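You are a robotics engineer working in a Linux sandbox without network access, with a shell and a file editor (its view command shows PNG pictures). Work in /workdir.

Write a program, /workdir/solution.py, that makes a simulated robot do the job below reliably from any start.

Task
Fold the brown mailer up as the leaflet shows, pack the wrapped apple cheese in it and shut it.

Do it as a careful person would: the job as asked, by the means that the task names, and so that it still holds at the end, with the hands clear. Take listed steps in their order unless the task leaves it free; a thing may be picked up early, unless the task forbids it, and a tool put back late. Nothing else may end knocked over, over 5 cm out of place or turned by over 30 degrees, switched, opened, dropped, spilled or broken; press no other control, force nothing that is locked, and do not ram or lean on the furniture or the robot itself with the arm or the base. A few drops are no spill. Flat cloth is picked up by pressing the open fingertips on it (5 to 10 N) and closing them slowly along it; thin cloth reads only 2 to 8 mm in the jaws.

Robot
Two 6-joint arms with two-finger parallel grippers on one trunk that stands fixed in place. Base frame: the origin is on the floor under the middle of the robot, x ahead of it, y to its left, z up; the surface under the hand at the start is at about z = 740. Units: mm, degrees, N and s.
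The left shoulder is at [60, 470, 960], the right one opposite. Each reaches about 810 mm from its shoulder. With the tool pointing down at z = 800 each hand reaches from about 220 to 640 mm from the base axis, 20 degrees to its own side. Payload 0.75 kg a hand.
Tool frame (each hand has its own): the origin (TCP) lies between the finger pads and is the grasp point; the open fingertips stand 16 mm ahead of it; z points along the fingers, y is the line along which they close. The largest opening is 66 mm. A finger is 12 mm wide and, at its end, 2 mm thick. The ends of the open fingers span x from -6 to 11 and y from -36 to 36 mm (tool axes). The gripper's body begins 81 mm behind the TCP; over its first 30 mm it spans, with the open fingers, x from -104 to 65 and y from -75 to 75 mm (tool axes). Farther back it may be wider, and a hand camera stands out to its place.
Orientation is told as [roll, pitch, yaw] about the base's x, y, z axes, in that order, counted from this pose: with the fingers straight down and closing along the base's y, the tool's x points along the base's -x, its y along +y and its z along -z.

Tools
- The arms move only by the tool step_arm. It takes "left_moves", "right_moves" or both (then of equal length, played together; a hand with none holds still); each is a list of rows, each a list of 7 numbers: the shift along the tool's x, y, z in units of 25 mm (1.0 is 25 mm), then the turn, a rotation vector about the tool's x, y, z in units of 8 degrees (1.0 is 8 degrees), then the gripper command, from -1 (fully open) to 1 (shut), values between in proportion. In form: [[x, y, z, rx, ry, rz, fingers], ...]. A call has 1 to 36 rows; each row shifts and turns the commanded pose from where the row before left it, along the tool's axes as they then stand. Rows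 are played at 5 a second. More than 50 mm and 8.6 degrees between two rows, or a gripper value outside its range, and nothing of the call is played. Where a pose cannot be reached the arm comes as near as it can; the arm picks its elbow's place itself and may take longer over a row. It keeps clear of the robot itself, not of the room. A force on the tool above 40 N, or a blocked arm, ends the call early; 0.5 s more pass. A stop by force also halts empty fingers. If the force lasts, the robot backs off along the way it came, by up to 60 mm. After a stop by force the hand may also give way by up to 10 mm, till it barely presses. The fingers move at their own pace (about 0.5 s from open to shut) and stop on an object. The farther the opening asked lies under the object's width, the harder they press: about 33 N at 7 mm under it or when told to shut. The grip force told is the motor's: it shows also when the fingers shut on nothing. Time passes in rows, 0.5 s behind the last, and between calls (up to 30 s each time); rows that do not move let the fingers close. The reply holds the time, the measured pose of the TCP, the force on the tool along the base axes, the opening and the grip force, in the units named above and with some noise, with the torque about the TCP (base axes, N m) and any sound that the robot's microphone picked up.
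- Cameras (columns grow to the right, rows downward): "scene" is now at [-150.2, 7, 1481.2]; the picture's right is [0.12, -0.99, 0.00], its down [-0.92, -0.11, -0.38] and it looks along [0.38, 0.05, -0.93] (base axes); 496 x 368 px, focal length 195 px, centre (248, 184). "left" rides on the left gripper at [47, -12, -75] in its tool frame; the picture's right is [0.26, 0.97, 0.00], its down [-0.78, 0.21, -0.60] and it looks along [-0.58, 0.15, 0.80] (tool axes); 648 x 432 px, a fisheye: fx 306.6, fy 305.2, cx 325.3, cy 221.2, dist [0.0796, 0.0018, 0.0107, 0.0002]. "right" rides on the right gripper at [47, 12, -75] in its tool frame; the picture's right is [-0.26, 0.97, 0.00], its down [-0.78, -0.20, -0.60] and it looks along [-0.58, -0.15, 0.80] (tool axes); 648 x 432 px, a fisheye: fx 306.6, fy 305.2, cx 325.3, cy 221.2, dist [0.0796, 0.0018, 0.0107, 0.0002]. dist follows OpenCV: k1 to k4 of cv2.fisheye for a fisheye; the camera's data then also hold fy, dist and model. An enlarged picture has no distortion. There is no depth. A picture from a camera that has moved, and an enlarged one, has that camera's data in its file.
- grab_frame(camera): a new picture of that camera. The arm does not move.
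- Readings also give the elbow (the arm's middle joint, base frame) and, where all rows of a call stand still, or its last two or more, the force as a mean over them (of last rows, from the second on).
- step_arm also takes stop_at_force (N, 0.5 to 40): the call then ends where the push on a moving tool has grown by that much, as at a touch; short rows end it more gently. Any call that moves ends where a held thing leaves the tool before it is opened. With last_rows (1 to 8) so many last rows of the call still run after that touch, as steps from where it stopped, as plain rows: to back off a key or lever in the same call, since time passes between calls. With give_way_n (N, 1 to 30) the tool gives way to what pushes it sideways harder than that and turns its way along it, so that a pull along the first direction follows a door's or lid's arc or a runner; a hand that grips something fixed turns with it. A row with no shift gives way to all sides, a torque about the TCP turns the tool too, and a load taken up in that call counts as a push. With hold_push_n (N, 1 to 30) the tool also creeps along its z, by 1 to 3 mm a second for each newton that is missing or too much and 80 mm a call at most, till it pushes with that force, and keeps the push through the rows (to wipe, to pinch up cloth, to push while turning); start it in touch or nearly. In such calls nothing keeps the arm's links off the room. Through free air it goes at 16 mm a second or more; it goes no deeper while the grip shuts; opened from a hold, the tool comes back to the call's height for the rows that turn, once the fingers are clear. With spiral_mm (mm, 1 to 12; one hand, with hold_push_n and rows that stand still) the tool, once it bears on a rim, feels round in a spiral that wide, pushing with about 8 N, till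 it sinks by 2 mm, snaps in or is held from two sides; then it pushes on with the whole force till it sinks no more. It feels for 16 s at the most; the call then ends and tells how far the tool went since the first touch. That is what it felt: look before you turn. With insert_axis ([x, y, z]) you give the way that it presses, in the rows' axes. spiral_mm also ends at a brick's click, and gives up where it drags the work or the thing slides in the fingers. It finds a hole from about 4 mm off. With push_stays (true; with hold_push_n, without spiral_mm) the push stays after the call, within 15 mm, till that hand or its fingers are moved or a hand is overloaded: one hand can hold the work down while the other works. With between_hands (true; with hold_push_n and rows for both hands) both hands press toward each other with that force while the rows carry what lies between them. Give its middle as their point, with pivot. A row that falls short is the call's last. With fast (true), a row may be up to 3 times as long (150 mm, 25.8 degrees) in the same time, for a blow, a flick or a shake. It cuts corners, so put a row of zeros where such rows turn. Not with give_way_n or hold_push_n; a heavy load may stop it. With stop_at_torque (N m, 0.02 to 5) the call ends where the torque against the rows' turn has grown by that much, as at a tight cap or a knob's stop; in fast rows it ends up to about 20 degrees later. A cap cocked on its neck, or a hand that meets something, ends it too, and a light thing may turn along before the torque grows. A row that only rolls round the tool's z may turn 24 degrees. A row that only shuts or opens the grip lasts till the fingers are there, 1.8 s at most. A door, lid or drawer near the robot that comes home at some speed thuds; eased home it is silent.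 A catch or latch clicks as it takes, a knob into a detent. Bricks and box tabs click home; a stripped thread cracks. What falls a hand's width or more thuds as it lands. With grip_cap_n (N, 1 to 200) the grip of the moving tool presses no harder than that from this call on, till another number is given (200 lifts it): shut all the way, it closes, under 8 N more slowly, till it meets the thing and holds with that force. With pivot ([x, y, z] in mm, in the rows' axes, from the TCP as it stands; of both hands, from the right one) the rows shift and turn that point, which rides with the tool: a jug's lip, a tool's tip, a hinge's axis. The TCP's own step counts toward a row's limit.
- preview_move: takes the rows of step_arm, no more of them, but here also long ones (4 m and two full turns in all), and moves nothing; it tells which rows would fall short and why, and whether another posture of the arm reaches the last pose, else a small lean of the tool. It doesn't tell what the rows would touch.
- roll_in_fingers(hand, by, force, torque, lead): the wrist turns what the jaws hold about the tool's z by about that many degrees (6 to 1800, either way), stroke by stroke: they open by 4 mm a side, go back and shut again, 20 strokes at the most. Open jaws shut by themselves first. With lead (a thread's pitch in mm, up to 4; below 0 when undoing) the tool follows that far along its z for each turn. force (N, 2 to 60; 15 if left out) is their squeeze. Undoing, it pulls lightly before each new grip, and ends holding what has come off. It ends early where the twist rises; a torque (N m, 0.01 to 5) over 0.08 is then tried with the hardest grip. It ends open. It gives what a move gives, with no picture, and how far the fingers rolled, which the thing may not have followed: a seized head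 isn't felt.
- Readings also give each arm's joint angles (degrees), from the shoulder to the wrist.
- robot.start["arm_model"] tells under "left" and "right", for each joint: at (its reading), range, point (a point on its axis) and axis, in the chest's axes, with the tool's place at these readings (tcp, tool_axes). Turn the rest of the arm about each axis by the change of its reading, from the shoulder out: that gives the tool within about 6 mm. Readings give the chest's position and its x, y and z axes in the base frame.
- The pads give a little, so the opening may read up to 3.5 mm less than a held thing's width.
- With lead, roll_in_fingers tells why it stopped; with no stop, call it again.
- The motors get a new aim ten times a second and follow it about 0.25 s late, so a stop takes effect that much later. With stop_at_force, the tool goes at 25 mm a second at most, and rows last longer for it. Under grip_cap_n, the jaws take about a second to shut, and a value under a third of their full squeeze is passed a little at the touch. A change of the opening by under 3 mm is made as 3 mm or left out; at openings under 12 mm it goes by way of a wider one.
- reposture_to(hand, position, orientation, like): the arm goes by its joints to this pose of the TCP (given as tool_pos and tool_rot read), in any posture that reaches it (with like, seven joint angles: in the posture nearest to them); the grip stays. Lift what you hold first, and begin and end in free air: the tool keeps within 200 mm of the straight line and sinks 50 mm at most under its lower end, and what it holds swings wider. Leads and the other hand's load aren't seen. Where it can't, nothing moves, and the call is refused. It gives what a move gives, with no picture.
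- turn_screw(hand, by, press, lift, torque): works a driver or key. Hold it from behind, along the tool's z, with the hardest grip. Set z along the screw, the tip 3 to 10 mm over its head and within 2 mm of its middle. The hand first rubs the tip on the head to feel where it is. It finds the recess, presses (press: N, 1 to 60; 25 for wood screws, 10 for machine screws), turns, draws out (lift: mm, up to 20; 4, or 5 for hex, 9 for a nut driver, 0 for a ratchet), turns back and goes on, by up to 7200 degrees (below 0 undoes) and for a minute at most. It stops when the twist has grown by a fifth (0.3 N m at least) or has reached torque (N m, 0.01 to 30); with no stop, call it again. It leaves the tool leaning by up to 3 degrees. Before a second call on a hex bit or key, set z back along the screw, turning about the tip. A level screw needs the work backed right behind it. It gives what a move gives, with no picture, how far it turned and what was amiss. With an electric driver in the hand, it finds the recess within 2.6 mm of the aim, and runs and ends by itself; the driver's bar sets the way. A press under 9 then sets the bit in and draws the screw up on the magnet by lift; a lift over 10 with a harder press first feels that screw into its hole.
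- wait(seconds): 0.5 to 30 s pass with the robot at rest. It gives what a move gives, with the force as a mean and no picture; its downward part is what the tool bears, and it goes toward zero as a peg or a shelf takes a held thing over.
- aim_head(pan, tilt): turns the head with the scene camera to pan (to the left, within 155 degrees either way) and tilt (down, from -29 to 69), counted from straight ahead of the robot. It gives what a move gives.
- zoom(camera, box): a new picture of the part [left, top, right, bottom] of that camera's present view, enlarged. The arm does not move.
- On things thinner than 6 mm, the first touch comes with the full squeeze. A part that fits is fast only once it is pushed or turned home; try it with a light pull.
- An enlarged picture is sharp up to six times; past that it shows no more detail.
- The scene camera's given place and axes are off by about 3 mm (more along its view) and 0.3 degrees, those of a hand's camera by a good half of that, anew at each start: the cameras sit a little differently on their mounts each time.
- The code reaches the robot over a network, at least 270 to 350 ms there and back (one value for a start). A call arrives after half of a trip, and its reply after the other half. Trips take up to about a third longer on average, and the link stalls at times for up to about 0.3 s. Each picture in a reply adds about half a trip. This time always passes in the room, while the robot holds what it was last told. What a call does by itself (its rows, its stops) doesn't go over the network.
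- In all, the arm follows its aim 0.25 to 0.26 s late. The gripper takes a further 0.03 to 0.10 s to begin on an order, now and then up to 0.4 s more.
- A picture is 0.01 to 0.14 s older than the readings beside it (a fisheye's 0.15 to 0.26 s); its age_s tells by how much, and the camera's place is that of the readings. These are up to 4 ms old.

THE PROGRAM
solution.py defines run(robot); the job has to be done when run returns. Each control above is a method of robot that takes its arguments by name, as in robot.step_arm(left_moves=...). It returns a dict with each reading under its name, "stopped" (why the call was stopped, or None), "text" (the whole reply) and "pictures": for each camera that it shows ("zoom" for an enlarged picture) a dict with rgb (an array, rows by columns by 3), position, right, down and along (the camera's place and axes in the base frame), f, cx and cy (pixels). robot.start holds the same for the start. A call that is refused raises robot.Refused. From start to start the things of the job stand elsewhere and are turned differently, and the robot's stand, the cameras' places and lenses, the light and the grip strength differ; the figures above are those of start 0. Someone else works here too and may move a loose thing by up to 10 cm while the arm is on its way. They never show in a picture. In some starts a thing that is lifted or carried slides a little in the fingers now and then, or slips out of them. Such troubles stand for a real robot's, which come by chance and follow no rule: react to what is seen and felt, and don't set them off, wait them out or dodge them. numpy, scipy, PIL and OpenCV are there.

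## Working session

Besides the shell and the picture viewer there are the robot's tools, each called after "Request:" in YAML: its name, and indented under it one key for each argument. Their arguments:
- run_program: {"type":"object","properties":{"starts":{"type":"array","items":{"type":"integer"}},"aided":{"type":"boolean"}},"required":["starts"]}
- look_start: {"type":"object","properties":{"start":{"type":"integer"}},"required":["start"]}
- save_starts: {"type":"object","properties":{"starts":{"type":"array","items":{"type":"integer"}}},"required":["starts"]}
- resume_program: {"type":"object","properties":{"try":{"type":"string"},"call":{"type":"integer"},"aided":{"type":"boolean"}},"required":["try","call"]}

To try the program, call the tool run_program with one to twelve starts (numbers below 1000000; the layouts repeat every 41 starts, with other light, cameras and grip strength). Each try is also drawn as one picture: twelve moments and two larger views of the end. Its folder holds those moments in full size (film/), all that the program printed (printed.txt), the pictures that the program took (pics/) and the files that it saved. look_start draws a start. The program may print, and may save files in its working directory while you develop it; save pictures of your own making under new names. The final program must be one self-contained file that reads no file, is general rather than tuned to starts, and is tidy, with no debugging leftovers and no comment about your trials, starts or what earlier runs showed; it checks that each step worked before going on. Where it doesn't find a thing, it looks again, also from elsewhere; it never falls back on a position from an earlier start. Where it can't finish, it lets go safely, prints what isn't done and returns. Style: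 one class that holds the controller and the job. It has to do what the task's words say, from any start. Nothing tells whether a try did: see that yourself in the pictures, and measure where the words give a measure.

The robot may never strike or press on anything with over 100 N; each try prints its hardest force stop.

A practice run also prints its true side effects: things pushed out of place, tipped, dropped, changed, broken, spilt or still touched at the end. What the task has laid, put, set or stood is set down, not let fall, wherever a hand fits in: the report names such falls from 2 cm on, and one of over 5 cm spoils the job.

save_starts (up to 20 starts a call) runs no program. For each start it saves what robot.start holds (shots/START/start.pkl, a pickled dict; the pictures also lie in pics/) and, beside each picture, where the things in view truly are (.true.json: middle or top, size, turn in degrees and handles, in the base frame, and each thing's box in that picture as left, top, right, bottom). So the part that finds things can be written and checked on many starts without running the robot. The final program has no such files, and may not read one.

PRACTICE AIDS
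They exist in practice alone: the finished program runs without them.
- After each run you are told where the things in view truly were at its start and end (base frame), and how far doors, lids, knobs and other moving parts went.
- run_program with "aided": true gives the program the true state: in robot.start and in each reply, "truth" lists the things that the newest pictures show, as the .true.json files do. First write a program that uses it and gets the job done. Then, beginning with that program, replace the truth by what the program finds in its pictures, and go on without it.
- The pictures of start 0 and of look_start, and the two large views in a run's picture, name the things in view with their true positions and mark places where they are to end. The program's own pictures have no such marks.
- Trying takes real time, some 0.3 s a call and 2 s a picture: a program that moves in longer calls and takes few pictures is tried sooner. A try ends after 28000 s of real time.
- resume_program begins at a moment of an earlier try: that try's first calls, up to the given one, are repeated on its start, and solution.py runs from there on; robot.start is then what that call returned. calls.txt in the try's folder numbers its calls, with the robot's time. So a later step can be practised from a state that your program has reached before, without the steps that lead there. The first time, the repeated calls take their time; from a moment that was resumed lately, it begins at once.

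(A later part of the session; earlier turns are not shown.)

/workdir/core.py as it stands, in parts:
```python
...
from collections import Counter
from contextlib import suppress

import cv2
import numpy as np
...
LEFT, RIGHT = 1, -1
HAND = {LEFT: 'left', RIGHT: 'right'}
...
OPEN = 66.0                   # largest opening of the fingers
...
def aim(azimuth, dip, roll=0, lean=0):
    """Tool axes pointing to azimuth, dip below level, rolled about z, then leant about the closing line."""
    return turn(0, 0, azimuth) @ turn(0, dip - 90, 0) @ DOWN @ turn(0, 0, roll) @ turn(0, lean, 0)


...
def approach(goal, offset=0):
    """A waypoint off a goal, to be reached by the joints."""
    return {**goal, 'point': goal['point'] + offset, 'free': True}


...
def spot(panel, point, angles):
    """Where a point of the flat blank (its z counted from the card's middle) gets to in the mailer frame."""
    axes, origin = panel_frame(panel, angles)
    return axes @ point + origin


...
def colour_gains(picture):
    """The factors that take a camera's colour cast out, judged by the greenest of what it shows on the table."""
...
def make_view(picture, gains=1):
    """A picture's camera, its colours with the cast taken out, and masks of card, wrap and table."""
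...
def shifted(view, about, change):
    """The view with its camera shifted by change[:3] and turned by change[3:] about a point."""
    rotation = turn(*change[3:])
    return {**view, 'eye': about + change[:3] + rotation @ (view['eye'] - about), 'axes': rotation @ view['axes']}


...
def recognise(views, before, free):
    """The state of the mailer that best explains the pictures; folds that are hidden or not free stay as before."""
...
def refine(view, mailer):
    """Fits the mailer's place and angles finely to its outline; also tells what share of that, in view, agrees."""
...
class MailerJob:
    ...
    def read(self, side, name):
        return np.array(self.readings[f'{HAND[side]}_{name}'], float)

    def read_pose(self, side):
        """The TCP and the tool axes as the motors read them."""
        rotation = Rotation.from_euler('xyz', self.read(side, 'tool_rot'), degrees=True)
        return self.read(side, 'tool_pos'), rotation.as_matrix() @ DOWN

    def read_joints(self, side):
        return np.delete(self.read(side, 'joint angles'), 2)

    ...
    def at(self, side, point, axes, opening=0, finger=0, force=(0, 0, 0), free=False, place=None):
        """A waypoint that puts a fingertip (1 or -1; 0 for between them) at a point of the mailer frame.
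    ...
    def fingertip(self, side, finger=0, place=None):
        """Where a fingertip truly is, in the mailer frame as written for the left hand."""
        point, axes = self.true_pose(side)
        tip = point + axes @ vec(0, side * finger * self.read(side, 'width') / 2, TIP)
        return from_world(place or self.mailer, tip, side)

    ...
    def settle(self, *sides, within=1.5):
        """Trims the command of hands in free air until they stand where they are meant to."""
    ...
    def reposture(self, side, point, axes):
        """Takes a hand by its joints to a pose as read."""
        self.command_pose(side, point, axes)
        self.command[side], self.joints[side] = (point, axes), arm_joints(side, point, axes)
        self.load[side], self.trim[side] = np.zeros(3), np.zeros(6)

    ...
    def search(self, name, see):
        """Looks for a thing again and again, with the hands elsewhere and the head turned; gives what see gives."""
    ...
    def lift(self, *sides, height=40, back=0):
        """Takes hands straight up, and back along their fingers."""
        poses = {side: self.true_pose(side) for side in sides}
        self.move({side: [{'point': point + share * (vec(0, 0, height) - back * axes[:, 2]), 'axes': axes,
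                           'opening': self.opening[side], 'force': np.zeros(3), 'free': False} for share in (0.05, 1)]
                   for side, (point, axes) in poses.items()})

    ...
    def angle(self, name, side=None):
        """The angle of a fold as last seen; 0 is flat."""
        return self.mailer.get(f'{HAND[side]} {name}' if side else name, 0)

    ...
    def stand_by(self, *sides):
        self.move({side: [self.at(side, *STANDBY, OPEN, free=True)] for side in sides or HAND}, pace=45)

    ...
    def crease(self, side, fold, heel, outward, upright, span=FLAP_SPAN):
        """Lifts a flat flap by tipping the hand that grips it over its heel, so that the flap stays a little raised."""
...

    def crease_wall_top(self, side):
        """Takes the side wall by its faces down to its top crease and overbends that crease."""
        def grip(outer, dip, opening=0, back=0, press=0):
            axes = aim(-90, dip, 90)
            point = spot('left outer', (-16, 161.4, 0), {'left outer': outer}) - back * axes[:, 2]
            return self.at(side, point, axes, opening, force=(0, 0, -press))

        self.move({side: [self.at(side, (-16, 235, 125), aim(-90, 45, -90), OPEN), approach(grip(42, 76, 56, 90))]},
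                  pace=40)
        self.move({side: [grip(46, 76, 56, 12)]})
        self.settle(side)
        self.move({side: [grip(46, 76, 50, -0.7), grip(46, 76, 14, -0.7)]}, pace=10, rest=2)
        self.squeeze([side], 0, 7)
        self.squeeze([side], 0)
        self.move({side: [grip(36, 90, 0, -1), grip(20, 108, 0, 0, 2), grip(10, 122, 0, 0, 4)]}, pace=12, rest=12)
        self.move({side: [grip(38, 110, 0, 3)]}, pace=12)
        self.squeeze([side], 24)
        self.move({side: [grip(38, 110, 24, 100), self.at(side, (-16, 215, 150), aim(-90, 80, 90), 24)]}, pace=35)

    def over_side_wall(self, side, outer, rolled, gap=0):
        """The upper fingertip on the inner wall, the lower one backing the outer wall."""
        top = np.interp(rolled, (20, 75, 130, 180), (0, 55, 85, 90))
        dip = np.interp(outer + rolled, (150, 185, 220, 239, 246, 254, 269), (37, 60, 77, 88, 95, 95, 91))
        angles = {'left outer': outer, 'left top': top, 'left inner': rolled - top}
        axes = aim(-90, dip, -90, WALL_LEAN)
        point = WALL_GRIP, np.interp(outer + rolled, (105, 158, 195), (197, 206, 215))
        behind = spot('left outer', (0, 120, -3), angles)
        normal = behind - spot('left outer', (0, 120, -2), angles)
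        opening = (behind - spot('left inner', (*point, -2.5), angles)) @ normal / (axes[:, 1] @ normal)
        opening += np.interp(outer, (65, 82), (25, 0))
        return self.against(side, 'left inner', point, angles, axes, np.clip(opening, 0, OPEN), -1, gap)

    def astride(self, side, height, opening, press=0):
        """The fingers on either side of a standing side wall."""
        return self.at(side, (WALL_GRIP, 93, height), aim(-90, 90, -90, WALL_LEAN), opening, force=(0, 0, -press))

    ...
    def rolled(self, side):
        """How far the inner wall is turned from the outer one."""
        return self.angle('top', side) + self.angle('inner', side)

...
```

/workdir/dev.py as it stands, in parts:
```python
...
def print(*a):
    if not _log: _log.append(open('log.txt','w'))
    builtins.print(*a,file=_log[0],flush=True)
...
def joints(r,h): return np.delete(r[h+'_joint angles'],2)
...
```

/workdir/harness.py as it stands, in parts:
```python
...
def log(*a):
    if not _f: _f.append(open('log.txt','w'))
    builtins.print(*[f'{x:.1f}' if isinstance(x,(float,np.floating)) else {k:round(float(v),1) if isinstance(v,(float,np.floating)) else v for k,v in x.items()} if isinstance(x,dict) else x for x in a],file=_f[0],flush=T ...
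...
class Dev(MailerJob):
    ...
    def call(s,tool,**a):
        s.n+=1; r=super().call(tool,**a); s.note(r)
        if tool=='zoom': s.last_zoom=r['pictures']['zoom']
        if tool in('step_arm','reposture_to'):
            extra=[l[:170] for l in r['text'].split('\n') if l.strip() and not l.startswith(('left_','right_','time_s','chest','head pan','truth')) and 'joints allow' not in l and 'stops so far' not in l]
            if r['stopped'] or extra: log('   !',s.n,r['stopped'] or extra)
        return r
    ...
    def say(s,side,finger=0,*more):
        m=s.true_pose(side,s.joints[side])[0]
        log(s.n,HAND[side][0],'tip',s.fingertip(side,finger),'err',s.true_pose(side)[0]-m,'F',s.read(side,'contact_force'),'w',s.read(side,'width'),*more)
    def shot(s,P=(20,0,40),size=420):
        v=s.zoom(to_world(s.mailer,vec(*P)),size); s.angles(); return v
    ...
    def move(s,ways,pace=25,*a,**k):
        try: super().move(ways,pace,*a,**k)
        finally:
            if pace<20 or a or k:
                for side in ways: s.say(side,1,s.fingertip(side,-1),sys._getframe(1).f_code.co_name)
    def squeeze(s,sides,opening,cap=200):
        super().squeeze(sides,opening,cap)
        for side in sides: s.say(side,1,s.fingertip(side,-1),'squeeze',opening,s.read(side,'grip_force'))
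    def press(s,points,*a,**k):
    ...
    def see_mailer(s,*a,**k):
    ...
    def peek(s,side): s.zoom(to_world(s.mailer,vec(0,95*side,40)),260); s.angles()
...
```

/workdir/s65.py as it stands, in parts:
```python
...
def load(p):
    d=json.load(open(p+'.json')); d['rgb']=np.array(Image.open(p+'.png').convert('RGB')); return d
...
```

View /workdir/pics/a.png

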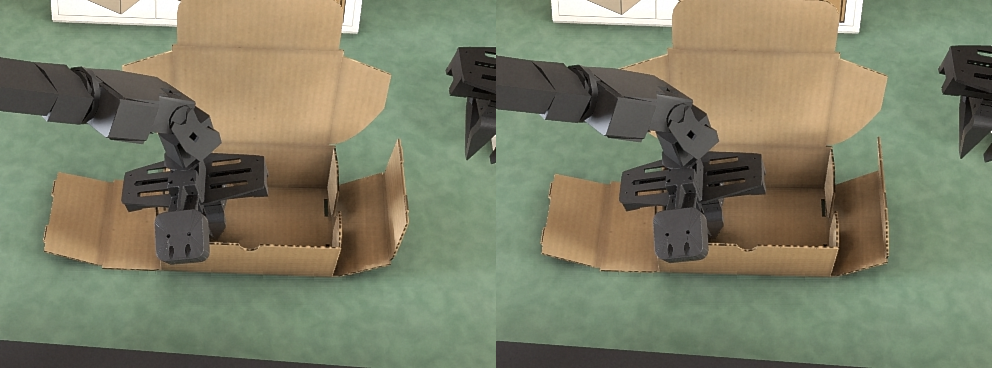

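```bash
cd /workdir && export OMP_NUM_THREADS=1 && cat > tp.py <<'EOF'
import pickle,json,glob,re,sys,numpy as np
from PIL import Image
from core import *
def pic(p):
    d=json.load(open(p[:-4]+'.json')); d['rgb']=np.array(Image.open(p).convert('RGB')); return d
sn=pickle.load(open('runs/102_start215/snap346.pkl','rb'))
print(list(json.load(open('runs/100_start215/pics/445_zoom.json'))))
for p in ('runs/100_start215/pics/445_zoom.png','runs/102_start215/pics/408_zoom.png'):
    d=pic(p); d.setdefault('f',d.get('focal'))
    v=shifted(make_view(d,sn['gains']['scene']),*sn['scene_error'])
    m,a=refine(v,recognise([v],sn['mailer'],['right outer','right top','right inner']))
    print({k:round(m[k],1) for k in('x','y','heading','right outer','right top','right inner')},round(a,2))
out=[]
for f in sorted(glob.glob('runs/09[4-9]*/look*.pkl')+glob.glob('runs/089*/look*.pkl')):
    z,err,prev,m,free,others=pickle.load(open(f,'rb'))
    if len(free)!=3 or 'outer' not in free[0]: continue
    st=re.search(r'start(\d+)',f)[1]
    try: g=pickle.load(open(glob.glob(f.split('look')[0]+'snap*.pkl')[0],'rb'))['gains']['scene']
    except KeyError: g=colour_gains(pic(f.split('look')[0]+'pics/000_scene.png'))
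    v=shifted(make_view(z,g),*err)
    s,a=refine(v,recognise([v],prev,free))
    out.append([m[k] for k in free]+[s[k] for k in free])
out=np.array(out); np.set_printoptions(precision=0,suppress=True,linewidth=200)
print(len(out)); print('true top',out[:,1]); print('seen top',out[:,4]); print('true sum',out[:,1]+out[:,2]); print('seen sum',out[:,4]+out[:,5]); print('outer err',out[:,3]-out[:,0])
EOF
time python3 tp.py
```

```text
['position', 'right', 'down', 'along', 'f', 'cx', 'cy', 'age_s']
{'x': np.float64(388.8), 'y': np.float64(3.0), 'heading': np.float64(2.5), 'right outer': np.float64(27.7), 'right top': np.float64(53.2), 'right inner': np.float64(6.7)} 0.91
{'x': np.float64(388.0), 'y': np.float64(7.0), 'heading': np.float64(3.0), 'right outer': np.float64(29.6), 'right top': np.float64(48.7), 'right inner': np.float64(27.8)} 0.85
45
true top [58. 59. 54. 59. -1. -1. -1. 54. 60. 62. 61. 57. 61. 52. 56. 55. 59. 50. 55. 54. 54. 57. 54. 58. 58. 52. 55. 58. 50. 56. 54. 54. 48. 58. 52. 58. 55. 55. 62. 57. 57. 57. 58. 56. 60.]
seen top [57. 59. 52. 60.  5.  4.  5. 50. 63. 59. 62. 61. 63. 55. 61. 57. 59. 55. 53. 55. 56. 60. 57. 57. 57. 55. 59. 58. 50. 58. 58. 55. 53. 55. 59. 59. 60. 57. 60. 54. 58. 58. 61. 55. 62.]
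true sum [75. 76. 72. 76. 29. 29. 29. 77. 77. 77. 77. 73. 77. 69. 74. 71. 76. 69. 74. 72. 72. 76. 73. 76. 75. 70. 73. 74. 68. 75. 73. 71. 67. 74. 70. 75. 74. 72. 77. 73. 74. 74. 74. 72. 76.]
seen sum [77. 76. 73. 78. 31. 31. 32. 77. 77. 78. 79. 75. 78. 74. 77. 75. 76. 70. 73. 73. 74. 78. 74. 76. 75. 71. 76. 75. 67. 77. 73. 73. 68. 74. 74. 78. 78. 74. 78. 74. 75. 75. 76. 74. 78.]
outer err [-1.  0.  0. -0. -1. -1. -2.  1.  0.  0. -1. -1. -1. -2. -1. -2.  1. -1.  1. -0. -0. -1. -1.  0.  1. -0. -0. -1.  1. -1.  0. -0. -1.  0. -1. -1. -2. -0.  0.  0.  1. -0. -1. -1. -0.]
real	1m12.936s
user	1m11.422s
sys	0m0.784s
```

```bash
cd /workdir && python3 - <<'EOF'
import re,glob,numpy as np
np.set_printoptions(precision=1,suppress=True,linewidth=200)
rows=[]
for r in sorted(glob.glob('runs/07[5-8]*_*')+glob.glob('runs/089*')+glob.glob('runs/09[3-9]*')+glob.glob('runs/102*')):
    try: txt=open(r+'/log.txt').read()
    except: continue
    for b in txt.split('>> ')[1:]:
        if not b.startswith('fold_side') or 'latch_side' not in b: continue
        S='R' if b.startswith('fold_side_wall -1') else 'L'
        a=b.split('roll_side_wall')[0]
        pre=re.findall(r'ang \d+ (\{.*\})',a)
        g=lambda k:int((re.search(r'[{ ]'+k+r': (\d+)',pre[-1]) or [0,'0'])[1])
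        L=[l for l in a.split('\n') if ' tip ' in l][-6:]
        def P(l):
            v=[np.array(x.split(),float) for x in re.findall(r'\[([^\]]*)\]',l)]
            return (v[0]+v[3])/2,v[1],v[2],float(re.search(r' w ([\d.]+)',l)[1])
        p=[P(l) for l in L]
        rows.append((g(S+'top'),g(S+'inner'),g(S+'outer'),S,r[5:],p))
rows.sort(key=lambda x:x[0])
for t,i,o,S,r,p in rows[:16]+rows[-10:]:
    print(t,i,o,S,r.ljust(14),'pre',p[0][0][1:],'sq',p[2][0][1:],p[1][3],p[2][3],'over',p[3][0][1:],p[3][2][1:],p[3][3],'back',p[4][3])
X=np.array([[*p[0][0][1:],*p[2][0][1:],p[1][3],p[2][3],*p[3][0][1:],abs(p[3][2][1]),p[3][2][2],p[3][3],t] for t,i,o,S,r,p in rows])
print(np.round(np.corrcoef(X.T)[-1]*100))
EOF
```

```text
44 19 34 L 078_start36    pre [139.8  48. ] sq [160.2  13.8] 2.6 3.8 over [146.9  41.8] [-9.8 -1.1] 2.3 back 24.4
45 19 34 R 075_start19    pre [142.  47.] sq [160.9  15. ] 2.5 3.7 over [146.3  43.5] [10.1 -2.6] 2.5 back 24.5
45 19 33 L 077_start28    pre [139.7  48.5] sq [160.8  14.1] 2.5 3.9 over [146.8  43.7] [-10.8  -2.3] 2.3 back 24.4
46 19 34 R 077_start25    pre [141.6  47. ] sq [162.   13.6] 2.3 3.6 over [148.6  42.5] [10.7 -1.3] 2.3 back 24.3
46 19 33 R 077_start30    pre [140.7  47. ] sq [162.2  12.1] 2.6 4.0 over [147.3  42.8] [11.3  0. ] 2.3 back 24.4
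47 20 30 L 075_start19    pre [140.9  47.7] sq [161.2  12. ] 2.5 3.7 over [149.6  41.5] [-9.  -0.8] 2.5 back 24.5
48 19 34 R 078_start31    pre [140.4  48. ] sq [163.2  12.7] 4.2 3.8 over [148.4  41.5] [11.5 -2.8] 2.3 back 24.3
48 19 32 R 078_start36    pre [142.4  44.4] sq [161.7  12.4] 6.4 3.5 over [148.6  41.6] [ 8.8 -3.1] 2.3 back 24.4
48 19 32 L 098_start1025  pre [140.3  47.9] sq [159.4  13.6] 2.6 3.6 over [146.7  42. ] [-9.8 -0.3] 2.4 back 24.4
50 18 32 R 094_start55    pre [138.8  48. ] sq [160.8  12.4] 3.6 3.2 over [147.3  43. ] [10.8 -1.9] 2.5 back 23.6
50 19 31 L 098_start1021  pre [141.7  47.5] sq [158.8  12.3] 2.5 2.9 over [147.   43.1] [-9.6 -2.2] 2.5 back 24.3
52 18 33 R 075_start15    pre [140.2  47.5] sq [161.7  13.2] 2.3 2.9 over [147.9  42.2] [11.2 -1.6] 2.3 back 24.4
52 18 32 L 075_start15    pre [139.2  47.5] sq [161.  11.] 2.3 2.9 over [147.1  41. ] [-9.6  0.3] 2.3 back 24.4
52 18 33 R 075_start18    pre [140.6  48.4] sq [161.6  13.5] 2.3 2.7 over [147.  44.] [11.3 -2.7] 2.3 back 24.6
52 17 33 R 089_start48    pre [139.1  48.3] sq [159.   13.9] 3.8 2.9 over [146.2  42.3] [12.4 -2.9] 2.2 back 24.3
52 17 34 R 098_start1017  pre [137.7  48.7] sq [160.7  13. ] 2.8 3.0 over [146.6  42. ] [10.5  0.5] 2.3 back 24.4
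61 16 31 L 075_start20    pre [140.4  47.5] sq [161.8  13.1] 3.1 2.2 over [150.3  42.1] [-7.  -3.2] 2.2 back 24.2
61 16 32 R 077_start23    pre [138.1  48.8] sq [160.9  12.3] 3.1 2.3 over [148.   43.1] [10.5 -1.1] 2.3 back 24.3
61 16 30 R 077_start27    pre [138.8  47. ] sq [159.6  12. ] 2.9 2.2 over [147.1  43.1] [10.7 -1.7] 2.2 back 24.2
61 15 30 L 077_start30    pre [142.1  45.9] sq [160.4  12.6] 3.0 2.3 over [148.9  42.6] [-10.1  -4.6] 2.3 back 24.1
61 16 31 L 089_start41    pre [139.9  47.1] sq [160.1  12.6] 2.8 2.2 over [149.2  42. ] [-8.7 -4. ] 2.2 back 24.2
61 16 31 L 089_start43    pre [138.3  48.3] sq [160.6  11.4] 3.2 2.2 over [148.3  41.8] [-9.5 -0.1] 2.2 back 24.3
62 16 30 L 077_start25    pre [139.7  46.5] sq [159.6  12.3] 3.1 2.2 over [149.2  41.6] [-8.7 -4.5] 2.2 back 24.2
62 16 30 L 078_start31    pre [139.5  46.5] sq [160.9  10.6] 3.0 2.2 over [149.1  42.3] [-7.4 -4.4] 2.2 back 24.2
62 15 30 R 089_start41    pre [139.9  46.2] sq [159.8  10.2] 3.0 2.2 over [149.1  40.6] [10.6 -5.3] 2.2 back 24.2
62 16 31 L 099_start1010  pre [138.6  47.5] sq [160.9  11.2] 3.0 2.2 over [149.6  41.3] [-7.8 -2.5] 2.2 back 24.1
[-33. -19. -13. -49.   6. -93.  36. -14. -35. -37. -19. 100.]
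```

```bash
cd /workdir && cat > solution.py <<'EOF'
import sys; sys.path.insert(0,'/workdir')
from harness import *
@guard
def run(robot):
    d=Dev.__new__(Dev); d.truth={}; d.rec=[]
    d.__dict__.update(pickle.load(open('/workdir/runs/102_start215/snap384.pkl','rb'))); d.robot=robot; d.until=None
    d.call('wait',seconds=0.5)
    d.mailer={**d.mailer,'x':388.8,'y':3.0,'heading':2.5}
    for side in HAND:
        d.reposture(side,*d.read_pose(side))
    side=RIGHT; d.opening[RIGHT]=18
    d.move({side:[d.astride(side,34,22)]},pace=8); d.settle(side); d.peek(side)
    d.squeeze([side],0,200); d.peek(side)
    for h,grip,push in ((27,9,19),(20,12,23),(13,14,26),(7,16,28)):
        d.squeeze([side],0,grip)
        d.move({side:[d.astride(side,d.fingertip(side)[2]-2,0,push)]},rest=4); d.peek(side)
        if d.clicks: break
    d.move({side:[d.astride(side,d.fingertip(side)[2]+1,0)]})
    d.squeeze([side],24); d.peek(side)
    d.move({side:[d.over_side_wall(side,np.interp(a,(90,150),(84,89)),a) for a in np.linspace(172,100,10)]},pace=10); d.peek(side)
    d.move({side:[d.over_side_wall(side,a,100,g) for a,g in ((70,4),(50,8),(40,30))]},pace=14); d.peek(side)
    d.lift(side,height=55)
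    d.stand_by()
    d.shot()
EOF
```

```text
(no output)
```

Request:
resume_program:
  try: "100_start215"
  call: 414
  aided: true

```text
start 215: the program ran to its end; ended at 923 s after 21 calls; force stops 1, the hardest at 44 N; side effects: parcel box is still touched; parcel box right side is still touched; parcel box right inner is still touched; parcel box front is still touched; picture: runs/104_start215/film.png
truly, at the start (base frame, mm): brown mailer middle [376.0, 112.0, 741.0], turned -72.0 degrees; wrapped apple cheese middle [359.0, -234.0, 756.0], turned -103.0 degrees; brown mailer inside top [380.0, 113.0, 743.0], turned -72.0 degrees; brown mailer front wall middle [288.0, 83.0, 741.0], turned to 0.0 degrees (shut 90.0, open 0.0); brown mailer left front ear middle [251.0, 200.0, 741.0], turned to -0.0 degrees (shut 90.0, open 0.0); brown mailer left outer wall middle [336.0, 236.0, 741.0], turned to 0.0 degrees (shut 90.0, open 0.0); brown mailer left wall top middle [325.0, 269.0, 741.0], turned to 0.0 degrees (shut 90.0, open 0.0); brown mailer back wall middle [465.0, 140.0, 741.0], turned to -0.0 degrees (shut 90.0, open 0.0); brown mailer left back ear middle [426.0, 256.0, 741.0], turned to 0.0 degrees (shut 90.0, open 0.0); brown mailer left inner wall middle [315.0, 301.0, 741.0], turned to 0.0 degrees (shut 90.0, open 0.0); brown mailer right front ear middle [326.0, -33.0, 741.0], turned to -0.0 degrees (shut 90.0, open 0.0); brown mailer right outer wall middle [416.0, -12.0, 741.0], turned to 0.0 degrees (shut 90.0, open 0.0); brown mailer right back ear middle [501.0, 23.0, 741.0], turned to 0.0 degrees (shut 90.0, open 0.0); brown mailer right wall top middle [427.0, -45.0, 741.0], turned to 0.0 degrees (shut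 90.0, open 0.0); brown mailer lid middle [552.0, 168.0, 741.0], turned to 0.0 degrees (shut 90.0, open 0.0); brown mailer left lid wing middle [519.0, 274.0, 741.0], turned to 0.0 degrees (shut 90.0, open 0.0)
truly, at the end (base frame, mm): brown mailer middle [387.0, -3.0, 742.0], turned -87.0 degrees; wrapped apple cheese middle [587.0, -320.0, 756.0], turned -90.0 degrees; brown mailer inside top [391.0, -3.0, 743.0], turned -87.0 degrees; brown mailer right front ear middle [353.0, -100.0, 775.0], turned to 89.8 degrees (shut 90.0, open 0.0); brown mailer right outer wall middle [392.0, -101.0, 773.0], turned to 90.2 degrees (shut 90.0, open 0.0); brown mailer right inner wall middle [391.0, -95.0, 776.0], turned to 115.2 degrees (shut 90.0, open 0.0); brown mailer right wall top middle [391.0, -98.0, 806.0], turned to 64.6 degrees (shut 90.0, open 0.0); brown mailer right back ear middle [429.0, -96.0, 775.0], turned to 89.8 degrees (shut 90.0, open 0.0); brown mailer front wall middle [322.0, -6.0, 772.0], turned to 82.8 degrees (shut 90.0, open 0.0); brown mailer left inner wall middle [378.0, 194.0, 751.0], turned to 18.3 degrees (shut 90.0, open 0.0); brown mailer left lid wing middle [459.0, 111.0, 864.0], turned to 0.7 degrees (shut 90.0, open 0.0); brown mailer left wall top middle [380.0, 162.0, 742.0], turned to 0.2 degrees (shut 90.0, open 0.0); brown mailer left front ear middle [344.0, 94.0, 775.0], turned to 81.7 degrees (shut 90.0, open 0.0); brown mailer left outer wall middle [381.0, 127.0, 742.0], turned to 0.0 degrees (shut 90.0, open 0.0); brown mailer left back ear middle [421.0, 94.0, 775.0], turned to 88.2 degrees (shut 90.0, open 0.0); brown mailer back wall middle [452.0, 0.0, 773.0], turned to 82.9 degrees (shut 90.0, open 0.0)
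truly, parts that move: brown mailer front wall turns from 90 (shut) to 0 (open) degrees: 0 at the start, 0 to 85.9 on the way, 82.8 at the end; brown mailer left front ear turns from 90 (shut) to 0 (open) degrees: -0 at the start, -0 to 81.9 on the way, 81.7 at the end; brown mailer left outer wall turns from 90 (shut) to 0 (open) degrees: 0 at the start, 0 to 0 on the way, 0 at the end; brown mailer left wall top turns from 90 (shut) to 0 (open) degrees: 0 at the start, 0 to 0.2 on the way, 0.2 at the end; brown mailer back wall turns from 90 (shut) to 0 (open) degrees: -0 at the start, -0 to 82.9 on the way, 82.9 at the end; brown mailer left back ear turns from 90 (shut) to 0 (open) degrees: 0 at the start, 0 to 88.5 on the way, 88.2 at the end; brown mailer left inner wall turns from 90 (shut) to 0 (open) degrees: 0 at the start, 0 to 18.3 on the way, 18.3 at the end; brown mailer right front ear turns from 90 (shut) to 0 (open) degrees: -0 at the start, -0 to 89.9 on the way, 89.8 at the end
```

```bash
cd /workdir; cut -c1-230 runs/104_start215/log.txt | sed 's/Lfront ear: 82, //; s/Lback ear: 88, Linner: 18, //'
```

```text
   ! 386 stopped (right hand): the held thing left the tool; the commanded pose is now the measured one
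388 r tip [-30.7 104.2  32.4] err [ 0.2  0.  -1.5] F [ 5.5  8.1 -3.8] w 22.4 [-30.8  81.8  32.5] run
   ang 392 {front: 86, back: 82, Rfront ear: 90, Router: 89, Rback ear: 89, Rtop: 56, Rinner: 106} [386.0, -3.0, 747.0] 4.0 5
393 r tip [-31.9  98.5  33.5] err [-0.8 -1.5 -0.5] F [ 3.4  5.9 -4.1] w 8.2 [-32.   90.3  33.5] squeeze 0 21.1
   ang 394 {front: 86, back: 82, Rfront ear: 90, Router: 90, Rback ear: 90, Rtop: 60, Rinner: 120} [386.0, 1.0, 747.0] 3.0 5
395 r tip [-32.   98.1  34.3] err [-0.9 -1.1  0.3] F [ 2.7  4.8 -4. ] w 8.2 [-32.   89.9  34.3] squeeze 0 21.6
396 r tip [-33.6 101.9  25.9] err [-2.2 -4.7 -6.4] F [ 1.3  0.9 17.4] w 8.2 [-33.6  93.7  25.8] run
   ang 397 {front: 86, back: 82, Rfront ear: 90, Router: 90, Rback ear: 90, Rtop: 60, Rinner: 119} [386.0, -2.0, 742.0] 4.0 0
398 r tip [-33.8 102.1  25.5] err [-2.4 -5.  -6.8] F [ 1.5  1.5 17. ] w 8.2 [-33.8  93.9  25.4] squeeze 0 21.8
399 r tip [-35.4 103.5   8. ] err [ -3.8  -6.  -15.5] F [ 3.9  5.7 14. ] w 8.8 [-35.4  94.7   7.8] run
   ang 400 {front: 86, back: 83, Rfront ear: 90, Router: 90, Rback ear: 90, Rtop: 63, Rinner: 117} [387.0, -3.0, 742.0] 3.0 0
401 r tip [-35.4 103.3   7.6] err [ -3.9  -5.9 -15.9] F [ 5.1  7.5 15. ] w 8.6 [-35.4  94.7   7.4] squeeze 0 12.4
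402 r tip [-34.6 103.5   2.3] err [-3.  -6.1 -3.2] F [-1.8 -2.2 36.1] w 8.8 [-34.5  94.7   2.2] run
   ang 403 {front: 83, back: 83, Rfront ear: 90, Router: 90, Rback ear: 90, Rtop: 65, Rinner: 115} [387.0, -3.0, 742.0] 3.0 0
404 r tip [-34.6 103.5   2.3] err [-3.  -6.1 -3.2] F [-2.3 -1.4 35.6] w 8.8 [-34.5  94.7   2.2] squeeze 0 13.5
   ! 405 stopped in row 3 (right hand): the force on the tool passed its limit at 44 N (the readings are from after the stop); the commanded pose is now the measured one
405 r tip [-35.2 103.    2.3] err [0. 0. 0.] F [0.6 1.5 0.3] w 8.8 [-35.1  94.2   2.2] run
Traceback (most recent call last):
  File "/workdir/harness.py", line 90, in run
    try: f(robot)
         ~^^^^^^^
  File "solution.py", line 16, in run
    d.move({side:[d.astride(side,d.fingertip(side)[2]-2,0,push)]},rest=4); d.peek(side)
    ~~~~~~^^^^^^^^^^^^^^^^^^^^^^^^^^^^^^^^^^^^^^^^^^^^^^^^^^^^^^^^^^^^^^^
  File "/workdir/harness.py", line 49, in move
    try: super().move(ways,pace,*a,**k)
         ~~~~~~~~~~~~^^^^^^^^^^^^^^^^^^
  File "/workdir/core.py", line 729, in move
    self.play(plans, rest, **options)
    ~~~~~~~~~^^^^^^^^^^^^^^^^^^^^^^^^
  File "/workdir/core.py", line 752, in play
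    raise Stopped(reply['stopped'] or 'a pose was out of reach')
core.Stopped: stopped in row 3 (right hand): the force on the tool passed its limit at 44 N (the readings are from after the stop); the commanded pose is now the measured one
```

```bash
cd /workdir && cp core.py core_v9.py && python3 - <<'EOF'
s=open('core.py').read()
old=s[s.index("    def crease_wall_top(self, side):"):s.index("    def over_side_wall(")]
new='''    def at_wall_top(self, side, outer, dip, opening=0, back=0, press=0):
        """The fingertips on either side of a side wall's top crease, with the outer wall at this angle."""
        axes = aim(-90, dip, 90)
        point = spot('left outer', (-16, 161.4, 0), {'left outer': outer}) - back * axes[:, 2]
        return self.at(side, point, axes, opening, force=(0, 0, -press))

    def crease_wall_top(self, side):
        """Takes the side wall by its faces down to its top crease and overbends that crease.

        A crease that does not lie right at the fingertips pries them apart; it is then gripped anew.
        """
        grip, depth = partial(self.at_wall_top, side), 0.7
        self.move({side: [self.at(side, (-16, 235, 125), aim(-90, 45, -90), OPEN), approach(grip(42, 76, 56, 90))]},
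                  pace=40)
        for opening, tries_left in ((56, 2), (18, 1), (18, 0)):
            self.move({side: [grip(46, 76, opening, 12)]})
            self.settle(side)
            self.move({side: [grip(46, 76, opening - 6, -depth), grip(46, 76, min(opening - 10, 14), -depth)]},
                      pace=10, rest=2)
            self.squeeze([side], 0, 7)
            self.squeeze([side], 0)
            depth += 1.5 if self.read(side, 'width') < 2.9 else -1.5
            self.move({side: [grip(36, 90, 0, -1), grip(20, 108, 0, 0, 2), grip(10, 122, 0, 0, 4)]}, pace=12, rest=12)
            if self.read(side, 'width') < 3.4 or not tries_left:
                break
            self.move({side: [grip(20, 108), grip(36, 90), grip(46, 76)]}, pace=12)
            self.squeeze([side], 18)
        self.move({side: [grip(38, 110, 0, 3)]}, pace=12)
        self.squeeze([side], 24)
        self.move({side: [grip(38, 110, 24, 100), self.at(side, (-16, 215, 150), aim(-90, 80, 90), 24)]}, pace=35)

'''
s=s.replace(old,new).replace("from contextlib import suppress\n","from contextlib import suppress\nfrom functools import partial\n")
open('core.py','w').write(s)
EOF
cat > solution.py <<'EOF'
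import sys; sys.path.insert(0,'/workdir')
from harness import *
@guard
def run(robot):
    d=Dev.__new__(Dev); d.truth={}; d.rec=[]
    d.__dict__.update(pickle.load(open('/workdir/runs/102_start215/snap375.pkl','rb'))); d.robot=robot; d.until=None
    d.call('wait',seconds=0.5)
    d.mailer={**d.mailer,'x':388.8,'y':3.0,'heading':2.5}
    side=RIGHT
    d.joints[side]=d.read_joints(side); d.say(side); d.peek(side)
    d.reposture(side,*d.read_pose(side)); d.opening[side]=0
    grip=partial(d.at_wall_top,side); depth=0.7
    depth += 1.5 if d.read(side, 'width') < 2.9 else -1.5
    d.move({side: [grip(36, 90, 0, -1), grip(20, 108, 0, 0, 2), grip(10, 122, 0, 0, 4)]}, pace=12, rest=12); d.peek(side)
    for opening in (18,18):
        d.move({side: [grip(20, 108), grip(36, 90), grip(46, 76)]}, pace=12); d.peek(side)
        d.squeeze([side], 18); d.peek(side)
        d.move({side: [grip(46, 76, opening, 12)]})
        d.settle(side)
        d.move({side: [grip(46, 76, opening - 6, -depth), grip(46, 76, min(opening - 10, 14), -depth)]},pace=10, rest=2)
        d.squeeze([side], 0, 7)
        d.squeeze([side], 0); d.peek(side)
        depth += 1.5 if d.read(side, 'width') < 2.9 else -1.5
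        d.move({side: [grip(36, 90, 0, -1), grip(20, 108, 0, 0, 2), grip(10, 122, 0, 0, 4)]}, pace=12, rest=12); d.peek(side)
        if d.read(side, 'width') < 3.4: break
    d.move({side: [grip(38, 110, 0, 3)]}, pace=12)
    d.squeeze([side], 24)
    d.move({side: [grip(38, 110, 24, 100), d.at(side, (-16, 215, 150), aim(-90, 80, 90), 24)]}, pace=35)
    d.peek(side)
EOF
```

```text
(no output)
```

Request:
resume_program:
  try: "100_start215"
  call: 403
  aided: true

```text
start 215: the program ran to its end; ended at 926 s after 42 calls; force stops 0; side effects: parcel box is still touched; picture: runs/105_start215/film.png
truly, at the start (base frame, mm): brown mailer middle [376.0, 112.0, 741.0], turned -72.0 degrees; wrapped apple cheese middle [359.0, -234.0, 756.0], turned -103.0 degrees; brown mailer inside top [380.0, 113.0, 743.0], turned -72.0 degrees; brown mailer front wall middle [288.0, 83.0, 741.0], turned to 0.0 degrees (shut 90.0, open 0.0); brown mailer left front ear middle [251.0, 200.0, 741.0], turned to -0.0 degrees (shut 90.0, open 0.0); brown mailer left outer wall middle [336.0, 236.0, 741.0], turned to 0.0 degrees (shut 90.0, open 0.0); brown mailer left wall top middle [325.0, 269.0, 741.0], turned to 0.0 degrees (shut 90.0, open 0.0); brown mailer back wall middle [465.0, 140.0, 741.0], turned to -0.0 degrees (shut 90.0, open 0.0); brown mailer left back ear middle [426.0, 256.0, 741.0], turned to 0.0 degrees (shut 90.0, open 0.0); brown mailer left inner wall middle [315.0, 301.0, 741.0], turned to 0.0 degrees (shut 90.0, open 0.0); brown mailer right front ear middle [326.0, -33.0, 741.0], turned to -0.0 degrees (shut 90.0, open 0.0); brown mailer right outer wall middle [416.0, -12.0, 741.0], turned to 0.0 degrees (shut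 90.0, open 0.0); brown mailer right back ear middle [501.0, 23.0, 741.0], turned to 0.0 degrees (shut 90.0, open 0.0); brown mailer right wall top middle [427.0, -45.0, 741.0], turned to 0.0 degrees (shut 90.0, open 0.0); brown mailer lid middle [552.0, 168.0, 741.0], turned to 0.0 degrees (shut 90.0, open 0.0); brown mailer left lid wing middle [519.0, 274.0, 741.0], turned to 0.0 degrees (shut 90.0, open 0.0)
truly, at the end (base frame, mm): brown mailer middle [394.0, 11.0, 741.0], turned -87.0 degrees; wrapped apple cheese middle [587.0, -320.0, 756.0], turned -90.0 degrees; brown mailer inside top [398.0, 11.0, 743.0], turned -87.0 degrees; brown mailer front wall middle [330.0, 7.0, 773.0], turned to 85.8 degrees (shut 90.0, open 0.0); brown mailer left front ear middle [351.0, 107.0, 774.0], turned to 81.8 degrees (shut 90.0, open 0.0); brown mailer left back ear middle [428.0, 108.0, 777.0], turned to 88.3 degrees (shut 90.0, open 0.0); brown mailer back wall middle [461.0, 15.0, 773.0], turned to 78.4 degrees (shut 90.0, open 0.0); brown mailer left outer wall middle [386.0, 140.0, 742.0], turned to 0.1 degrees (shut 90.0, open 0.0); brown mailer left wall top middle [384.0, 175.0, 742.0], turned to 0.2 degrees (shut 90.0, open 0.0); brown mailer right front ear middle [363.0, -88.0, 774.0], turned to 85.7 degrees (shut 90.0, open 0.0); brown mailer right inner wall middle [403.0, -143.0, 795.0], turned to 34.9 degrees (shut 90.0, open 0.0); brown mailer right back ear middle [440.0, -83.0, 777.0], turned to 87.7 degrees (shut 90.0, open 0.0); brown mailer lid middle [480.0, 16.0, 862.0], turned to -0.3 degrees (shut 90.0, open 0.0); brown mailer right wall top middle [403.0, -149.0, 762.0], turned to 53.6 degrees (shut 90.0, open 0.0); brown mailer left inner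 wall middle [382.0, 208.0, 752.0], turned to 18.3 degrees (shut 90.0, open 0.0); brown mailer right outer wall middle [401.0, -118.0, 750.0], turned to 15.8 degrees (shut 90.0, open 0.0)
truly, parts that move: brown mailer front wall turns from 90 (shut) to 0 (open) degrees: 0 at the start, 0 to 157.1 on the way, 85.8 at the end; brown mailer left front ear turns from 90 (shut) to 0 (open) degrees: -0 at the start, -62.1 to 141.8 on the way, 81.8 at the end; brown mailer left outer wall turns from 90 (shut) to 0 (open) degrees: 0 at the start, -0.8 to 0.1 on the way, 0.1 at the end; brown mailer left wall top turns from 90 (shut) to 0 (open) degrees: 0 at the start, -0.4 to 0.6 on the way, 0.2 at the end; brown mailer back wall turns from 90 (shut) to 0 (open) degrees: -0 at the start, -0 to 151.5 on the way, 78.4 at the end; brown mailer left back ear turns from 90 (shut) to 0 (open) degrees: 0 at the start, -41.5 to 151.9 on the way, 88.3 at the end; brown mailer left inner wall turns from 90 (shut) to 0 (open) degrees: 0 at the start, 0 to 46.7 on the way, 18.3 at the end; brown mailer right front ear turns from 90 (shut) to 0 (open) degrees: -0 at the start, -65.7 to 148.4 on the way, 85.7 at the end
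```

```bash
cd /workdir; cut -c1-230 runs/105_start215/log.txt | sed 's/Lfront ear: 8., //; s/Lback ear: 8., Linner: 18, //'
```

```text
376 r tip [-18.6 143.8  43.5] err [0. 0. 0.] F [-2.5 -2.9  2.1] w 5.6
   ang 377 {front: 86, back: 78, Lback ear: 89, Linner: 19, Rfront ear: 86, Router: 44, Rback ear: 88, Rtop: 6, Rinner: 23} [390.0, 1.0, 741.0] 2.0 0
379 r tip [-17.2 158.3  10.4] err [-1.2  0.9 -1.2] F [-6.6 -7.9  7. ] w 2.8 [-17.2 160.7  11.9] run
   ang 380 {front: 86, back: 78, Lback ear: 89, Linner: 19, Rfront ear: 89, Router: 8, Rback ear: 88, Rtop: 96, Rinner: 24} [390.0, 1.0, 741.0] 2.0 0
381 r tip [-18.3 144.   44. ] err [-2.1 -2.8 -3.1] F [ 3.9  3.4 -1.1] w 2.2 [-18.3 146.1  43.5] run
   ang 382 {front: 86, back: 78, Lback ear: 89, Linner: 19, Rfront ear: 86, Router: 41, Rback ear: 88, Rtop: 32, Rinner: 7} [390.0, 1.0, 741.0] 2.0 0
383 r tip [-17.6 135.8  46.3] err [-1.4 -2.5 -2.7] F [ 3.1  4.9 -3.5] w 18.2 [-17.6 153.5  42. ] squeeze 18 0.1
   ang 384 {front: 86, back: 78, Lback ear: 89, Linner: 19, Rfront ear: 86, Router: 32, Rback ear: 88, Rtop: 43, Rinner: 16} [390.0, 1.0, 741.0] 2.0 0
   ! 389 stopped in row 4 (right hand): the held thing left the tool; the commanded pose is now the measured one
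392 r tip [-13.6 144.5  45. ] err [ 2.6 -6.1 -3.6] F [-0.8 -5.4  3.7] w 8.6 [-13.7 152.9  43. ] run
393 r tip [-13.1 149.5  44.1] err [ 3.3 -8.6 -3.9] F [-3.3 -7.3  4.7] w 3.6 [-13.1 153.   43.3] squeeze 0 7.2
394 r tip [-13.1 149.5  44.1] err [ 3.3 -8.6 -3.9] F [-3.5 -7.9  3.4] w 3.6 [-13.1 153.   43.3] squeeze 0 7.1
   ang 395 {front: 86, back: 78, Lback ear: 88, Linner: 19, Rfront ear: 86, Router: 22, Rback ear: 88, Rtop: 57, Rinner: 4} [392.0, 7.0, 741.0] 3.0 0
396 r tip [-13.1 150.7  15.5] err [2.2 8.2 4.1] F [0.8 0.9 8.4] w 3.4 [-13.1 153.6  17.2] run
   ang 397 {front: 86, back: 78, Lback ear: 88, Linner: 19, Rfront ear: 86, Rback ear: 88, Rtop: 75, Rinner: 40} [392.0, 7.0, 741.0] 3.0 0
398 r tip [-14.5 147.7  44.3] err [ 1.8 -7.  -3. ] F [ 5.3  3.2 -0.4] w 3.4 [-14.5 151.1  43.5] run
   ang 399 {front: 86, back: 78, Lback ear: 88, Linner: 19, Rfront ear: 86, Router: 27, Rback ear: 88, Rtop: 47, Rinner: 8} [392.0, 7.0, 741.0] 3.0 0
400 r tip [-15.7 137.2  46.8] err [ 0.5 -4.  -2.2] F [ 3.2  2.  -3.1] w 18.4 [-15.7 155.1  42.4] squeeze 18 0.4
   ang 401 {front: 86, back: 78, Lback ear: 88, Linner: 19, Rfront ear: 86, Router: 22, Rback ear: 88, Rtop: 47, Rinner: 13} [392.0, 7.0, 741.0] 3.0 0
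   ! 406 stopped in row 4 (right hand): the held thing left the tool; the commanded pose is now the measured one
408 r tip [-14.8 145.   46.1] err [ 1.5 -6.2 -4. ] F [-2.5 -4.8  3.5] w 8.2 [-14.9 153.   44.2] run
409 r tip [-14.9 150.1  44. ] err [ 1.6 -8.8 -5.4] F [-5.8 -9.5  3.2] w 3.6 [-14.9 153.6  43.2] squeeze 0 7.3
410 r tip [-14.6 152.9  43.6] err [  2.  -10.9  -5.6] F [-3.9 -9.4  3.9] w 2.0 [-14.6 154.9  43.2] squeeze 0 32.6
   ang 411 {front: 86, back: 78, Lback ear: 88, Linner: 19, Rfront ear: 86, Router: 16, Rback ear: 88, Rtop: 60, Rinner: 4} [394.0, 11.0, 741.0] 3.0 0
412 r tip [-13.3 144.5  23.3] err [ 1.5 14.8 11.6] F [-0.6  2.  14.3] w 1.8 [-13.3 146.1  24.2] run
   ang 413 {front: 86, back: 78, Lback ear: 88, Linner: 19, Rfront ear: 86, Rback ear: 88, Rtop: 52, Rinner: 68} [394.0, 11.0, 741.0] 3.0 0
414 r tip [-15.  143.4  42.5] err [ 0.7  2.6 -0.3] F [ 8.8 11.1 -4.2] w 1.8 [-15.  145.1  43.1] run
415 r tip [-15.9 135.7  39.4] err [0.2 0.  0.3] F [ 3.8  5.5 -2.9] w 23.8 [-15.8 158.1  47.5] squeeze 24 0.0
   ang 417 {front: 86, back: 78, Rfront ear: 86, Router: 16, Rback ear: 88, Rtop: 54, Rinner: 35} [394.0, 11.0, 741.0] 3.0 0
```

```bash
cd /workdir && python3 - <<'EOF'
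import re,glob,numpy as np
rows=[];lat=[]
for r in sorted(glob.glob('runs/07[5-8]*_*')+glob.glob('runs/089*')+glob.glob('runs/09[3-9]*')+glob.glob('runs/102*')):
    try: txt=open(r+'/log.txt').read()
    except: continue
    for b in txt.split('>> ')[1:]:
        if not b.startswith('fold_side') or 'latch_side' not in b: continue
        S='R' if b.startswith('fold_side_wall -1') else 'L'
        a=b.split('roll_side_wall')[0]
        pre=re.findall(r'ang \d+ (\{.*\})',a)
        g=lambda k:int((re.search(r'[{ ]'+k+r': (\d+)',pre[-1]) or [0,'0'])[1])
        sq=re.findall(r' w ([\d.]+) .*squeeze 0 ?([\d.]*)',a)
        L=[l for l in a.split('\n') if ' tip ' in l]
        rows.append((g(S+'top'),sq,re.search(r' w ([\d.]+)',L[-3])[1],re.search(r' w ([\d.]+)',L[-4])[1]))
        t=b[b.index('latch_side'):]
        lat.append(' '.join('C' if 'click' in l else re.search(r'squeeze 0 ?([\d]*)',l)[1] for l in t.split('\n') if 'click' in l or 'squeeze 0' in l))
rows.sort(key=lambda x:x[0])
print(' | '.join(f"{t}: "+' '.join(w+'/'+f[:-2] for w,f in sq)+' '+o for t,sq,o,o2 in rows))
print(' | '.join(lat))
EOF
```

```text
44: 3.8/9 2.6/33 2.3 | 45: 3.7/8 2.5/33 2.5 | 45: 4.1/8 2.5/32 2.3 | 46: 3.9/9 2.3/32 2.3 | 46: 4.3/9 2.6/33 2.3 | 47: 4.3/9 2.5/32 2.5 | 48: 4.2/7 4.2/7 2.3 | 48: 6.4/5 6.4/6 2.3 | 48: 4.0/7 2.6/33 2.4 | 50: 4.9/7 3.6/20 2.5 | 50: 4.2/8 2.5/33 2.5 | 52: 4.6/8 2.3/33 2.3 | 52: 4.1/9 2.3/33 2.3 | 52: 4.3/8 2.3/29 2.3 | 52: 3.8/12 3.8/12 2.2 | 52: 3.5/8 2.8/24 2.3 | 52: 4.0/9 2.9/32 2.2 | 52: 3.6/8 2.6/33 2.2 | 53: 4.4/10 4.4/11 2.2 | 53: 4.8/8 3.1/22 2.4 | 53: 7.3/4 7.3/4 2.2 | 54: 4.8/8 2.9/22 2.6 | 54: 7.7/4 7.7/4 2.2 | 54: 7.4/5 7.4/5 2.9 | 54: 3.6/8 2.7/32 2.3 | 54: 3.8/9 2.7/33 2.3 | 54: 4.4/8 3.0/21 2.6 | 54: 6.6/6 6.6/6 2.2 | 54: 5.0/6 2.9/22 2.5 | 54: 4.6/7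 2.9/23 2.5 | 54: 4.9/8 2.4/31 2.4 | 54: 5.6/7 3.5/24 2.4 | 54: 5.2/9 3.8/33 2.2 | 55: 5.9/8 3.6/29 2.3 | 55: 4.5/8 2.7/27 2.4 | 55: 6.1/13 5.9/12 2.5 | 55: 5.3/9 3.7/25 2.5 | 55: 4.9/7 2.7/25 2.6 | 55: 7.5/4 7.5/3 2.2 | 56: 5.9/8 3.1/29 2.3 | 56: 8.3/6 8.1/5 2.8 | 56: 5.5/7 3.3/33 2.2 | 56: 5.9/7 5.2/24 2.4 | 56: 4.3/8 2.5/33 2.2 | 57: 6.1/7 3.8/23 2.6 | 57: 5.9/8 3.5/30 2.2 | 57: 5.1/8 2.6/28 2.6 | 57: 4.8/9 3.3/33 2.2 | 57: 5.3/8 4.2/31 2.4 | 57: 6.1/6 4.9/21 2.7 | 57: 6.1/6 4.9/20 2.7 | 57: 5.4/8 3.7/25 2.4 | 58: 4.4/8 2.6/33 2.2 | 58: 5.5/8 3.8/21 2.4 | 58: 5.3/8 3.9/32 2.3 | 58: 4.6/7 3.0/29 2.3 | 58: 7.8/4 7.8/4 2.3 | 58: 5.4/9 3.7/27 2.2 | 58: 5.8/7 4.2/32 2.2 | 58: 7.7/5 7.4/4 2.2 | 58: 5.3/9 3.2/32 2.3 | 58: 5.8/7 3.6/33 2.2 | 58: 5.6/7 3.7/25 2.4 | 58: 5.4/9 3.4/25 2.4 | 59: 5.3/8 3.4/27 2.4 | 59: 5.8/8 3.5/27 2.4 | 59: 5.5/7 4.1/21 2.6 | 59: 4.3/9 2.8/28 2.2 | 59: 4.8/8 2.8/32 2.2 | 60: 5.1/9 3.1/33 2.2 | 60: 5.7/6 2.9/33 2.2 | 60: 5.4/9 2.9/33 2.2 | 61: 5.3/8 3.1/33 2.2 | 61: 4.5/9 3.1/27 2.3 | 61: 4.0/8 2.9/29 2.2 | 61: 5.3/8 3.0/32 2.3 | 61: 4.8/8 2.8/33 2.2 | 61: 4.8/7 3.2/28 2.2 | 62: 5.7/8 3.1/32 2.2 | 62: 5.5/7 3.0/33 2.2 | 62: 5.0/8 3.0/32 2.2 | 62: 4.3/8 3.0/32 2.2
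18 9 C | 22 9 23 9 C | 21 21 32 11 C | 32 11 33 11 C | 22 21 33 11 C | 14 14 33 12 C | 17 17 29 10 C | 30 10 30 10 C | 17 17 C | 32 11 32 11 C | 24 24 32 11 C | 33 11 C | 21 11 C | 27 11 C | 26 11 33 11 C | 33 11 C | 22 11 C | 19 11 18 11 C | 29 10 C | 30 10 C | 22 22 32 10 C | 25 11 32 11 C | 23 24 33 11 C | 21 21 C | 30 11 33 11 C | 32 11 C | 22 9 28 C 10 | 29 9 C | 26 10 C | 27 11 32 11 C | 26 11 C 33 12 | 33 11 C | 33 11 C | 25 24 33 12 C | 32 11 C | 27 10 33 11 C | 16 15 C | 26 11 C 26 11 | 11 11 C 20 10 | 16 10 C 21 10 | 23 23 32 11 33 14 C | 31 11 C | 33 12 C | 33 12 C | 29 10 C | 14 14 C | 24 25 33 11 32 14 C | 31 10 32 11 C | 33 11 33 11 C | 25 24 C | 17 16 C | 26 12 C | 17 11 20 10 C | 18 10 18 11 C | 18 9 23 10 C | 23 9 C 23 10 | 16 15 C | 31 11 30 11 C | 15 15 C | 23 23 31 C 11 | 20 10 25 10 C | 25 11 C | 25 11 C | 33 11 32 11 C | 21 10 C | 23 10 24 10 C | 17 17 33 C 11 | 14 14 C | 26 11 C | 18 18 33 11 C | 16 16 C 25 11 | 24 10 25 10 C | 26 11 33 11 C | 22 22 C | 18 11 C | 17 10 18 11 C | 20 10 C | 25 11 C | 32 11 C | 33 11 C | 25 25 32 11 C | 15 15 C
```

```bash
cd /workdir && cat > solution.py <<'EOF'
import sys; sys.path.insert(0,'/workdir')
from harness import *
@guard
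def run(robot):
    d=Dev.__new__(Dev); d.truth={}; d.rec=[]
    d.__dict__.update(pickle.load(open('/workdir/runs/102_start215/snap375.pkl','rb'))); d.robot=robot; d.until=None
    d.call('wait',seconds=0.5)
    d.mailer={**d.mailer,'x':388.8,'y':3.0,'heading':2.5}
    side=RIGHT
    d.joints[side]=d.read_joints(side); d.say(side,0,d.read(side,'grip_force')); d.peek(side)
    d.reposture(side,*d.read_pose(side)); d.opening[side]=0
    grip=partial(d.at_wall_top,side)
    d.say(side,0,d.read(side,'grip_force'))
    d.move({side: [grip(36, 90, 0, -1)]}, pace=12); d.peek(side); log(d.read(side,'grip_force'))
    d.move({side: [grip(20, 108, 0, 0, 2)]}, pace=12); d.peek(side); log(d.read(side,'grip_force'))
    d.move({side: [grip(10, 122, 0, 0, 4)]}, pace=12, rest=12); d.peek(side); log(d.read(side,'grip_force'))
    for k in range(2):
        d.move({side: [grip(38, 110, 0, 3)]}, pace=12)
        d.squeeze([side], 24)
        d.move({side: [grip(38, 110, 24, 100), d.at(side, (-16, 215, 150), aim(-90, 80, 90), 24)]}, pace=35)
        d.see_mailer([f'{HAND[side]} {name}' for name in ('outer', 'top', 'inner')])
        log({k:d.angle(k,side) for k in('outer','top','inner')})
        if k: break
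        outer=d.angle('outer',side); dip=outer+d.rolled(side)-6
        d.move({side:[grip(outer,dip,40,90),grip(outer,dip,40,12)]}); d.settle(side); d.peek(side)
        d.move({side:[grip(outer,dip,30,-2),grip(outer,dip,14,-2)]},pace=10,rest=2); d.peek(side)
        d.squeeze([side],0); d.peek(side)
        d.move({side: [grip(20, 108, 0, 0, 2),grip(10, 122, 0, 0, 4)]}, pace=12, rest=12); d.peek(side)
EOF
```

```text
(no output)
```

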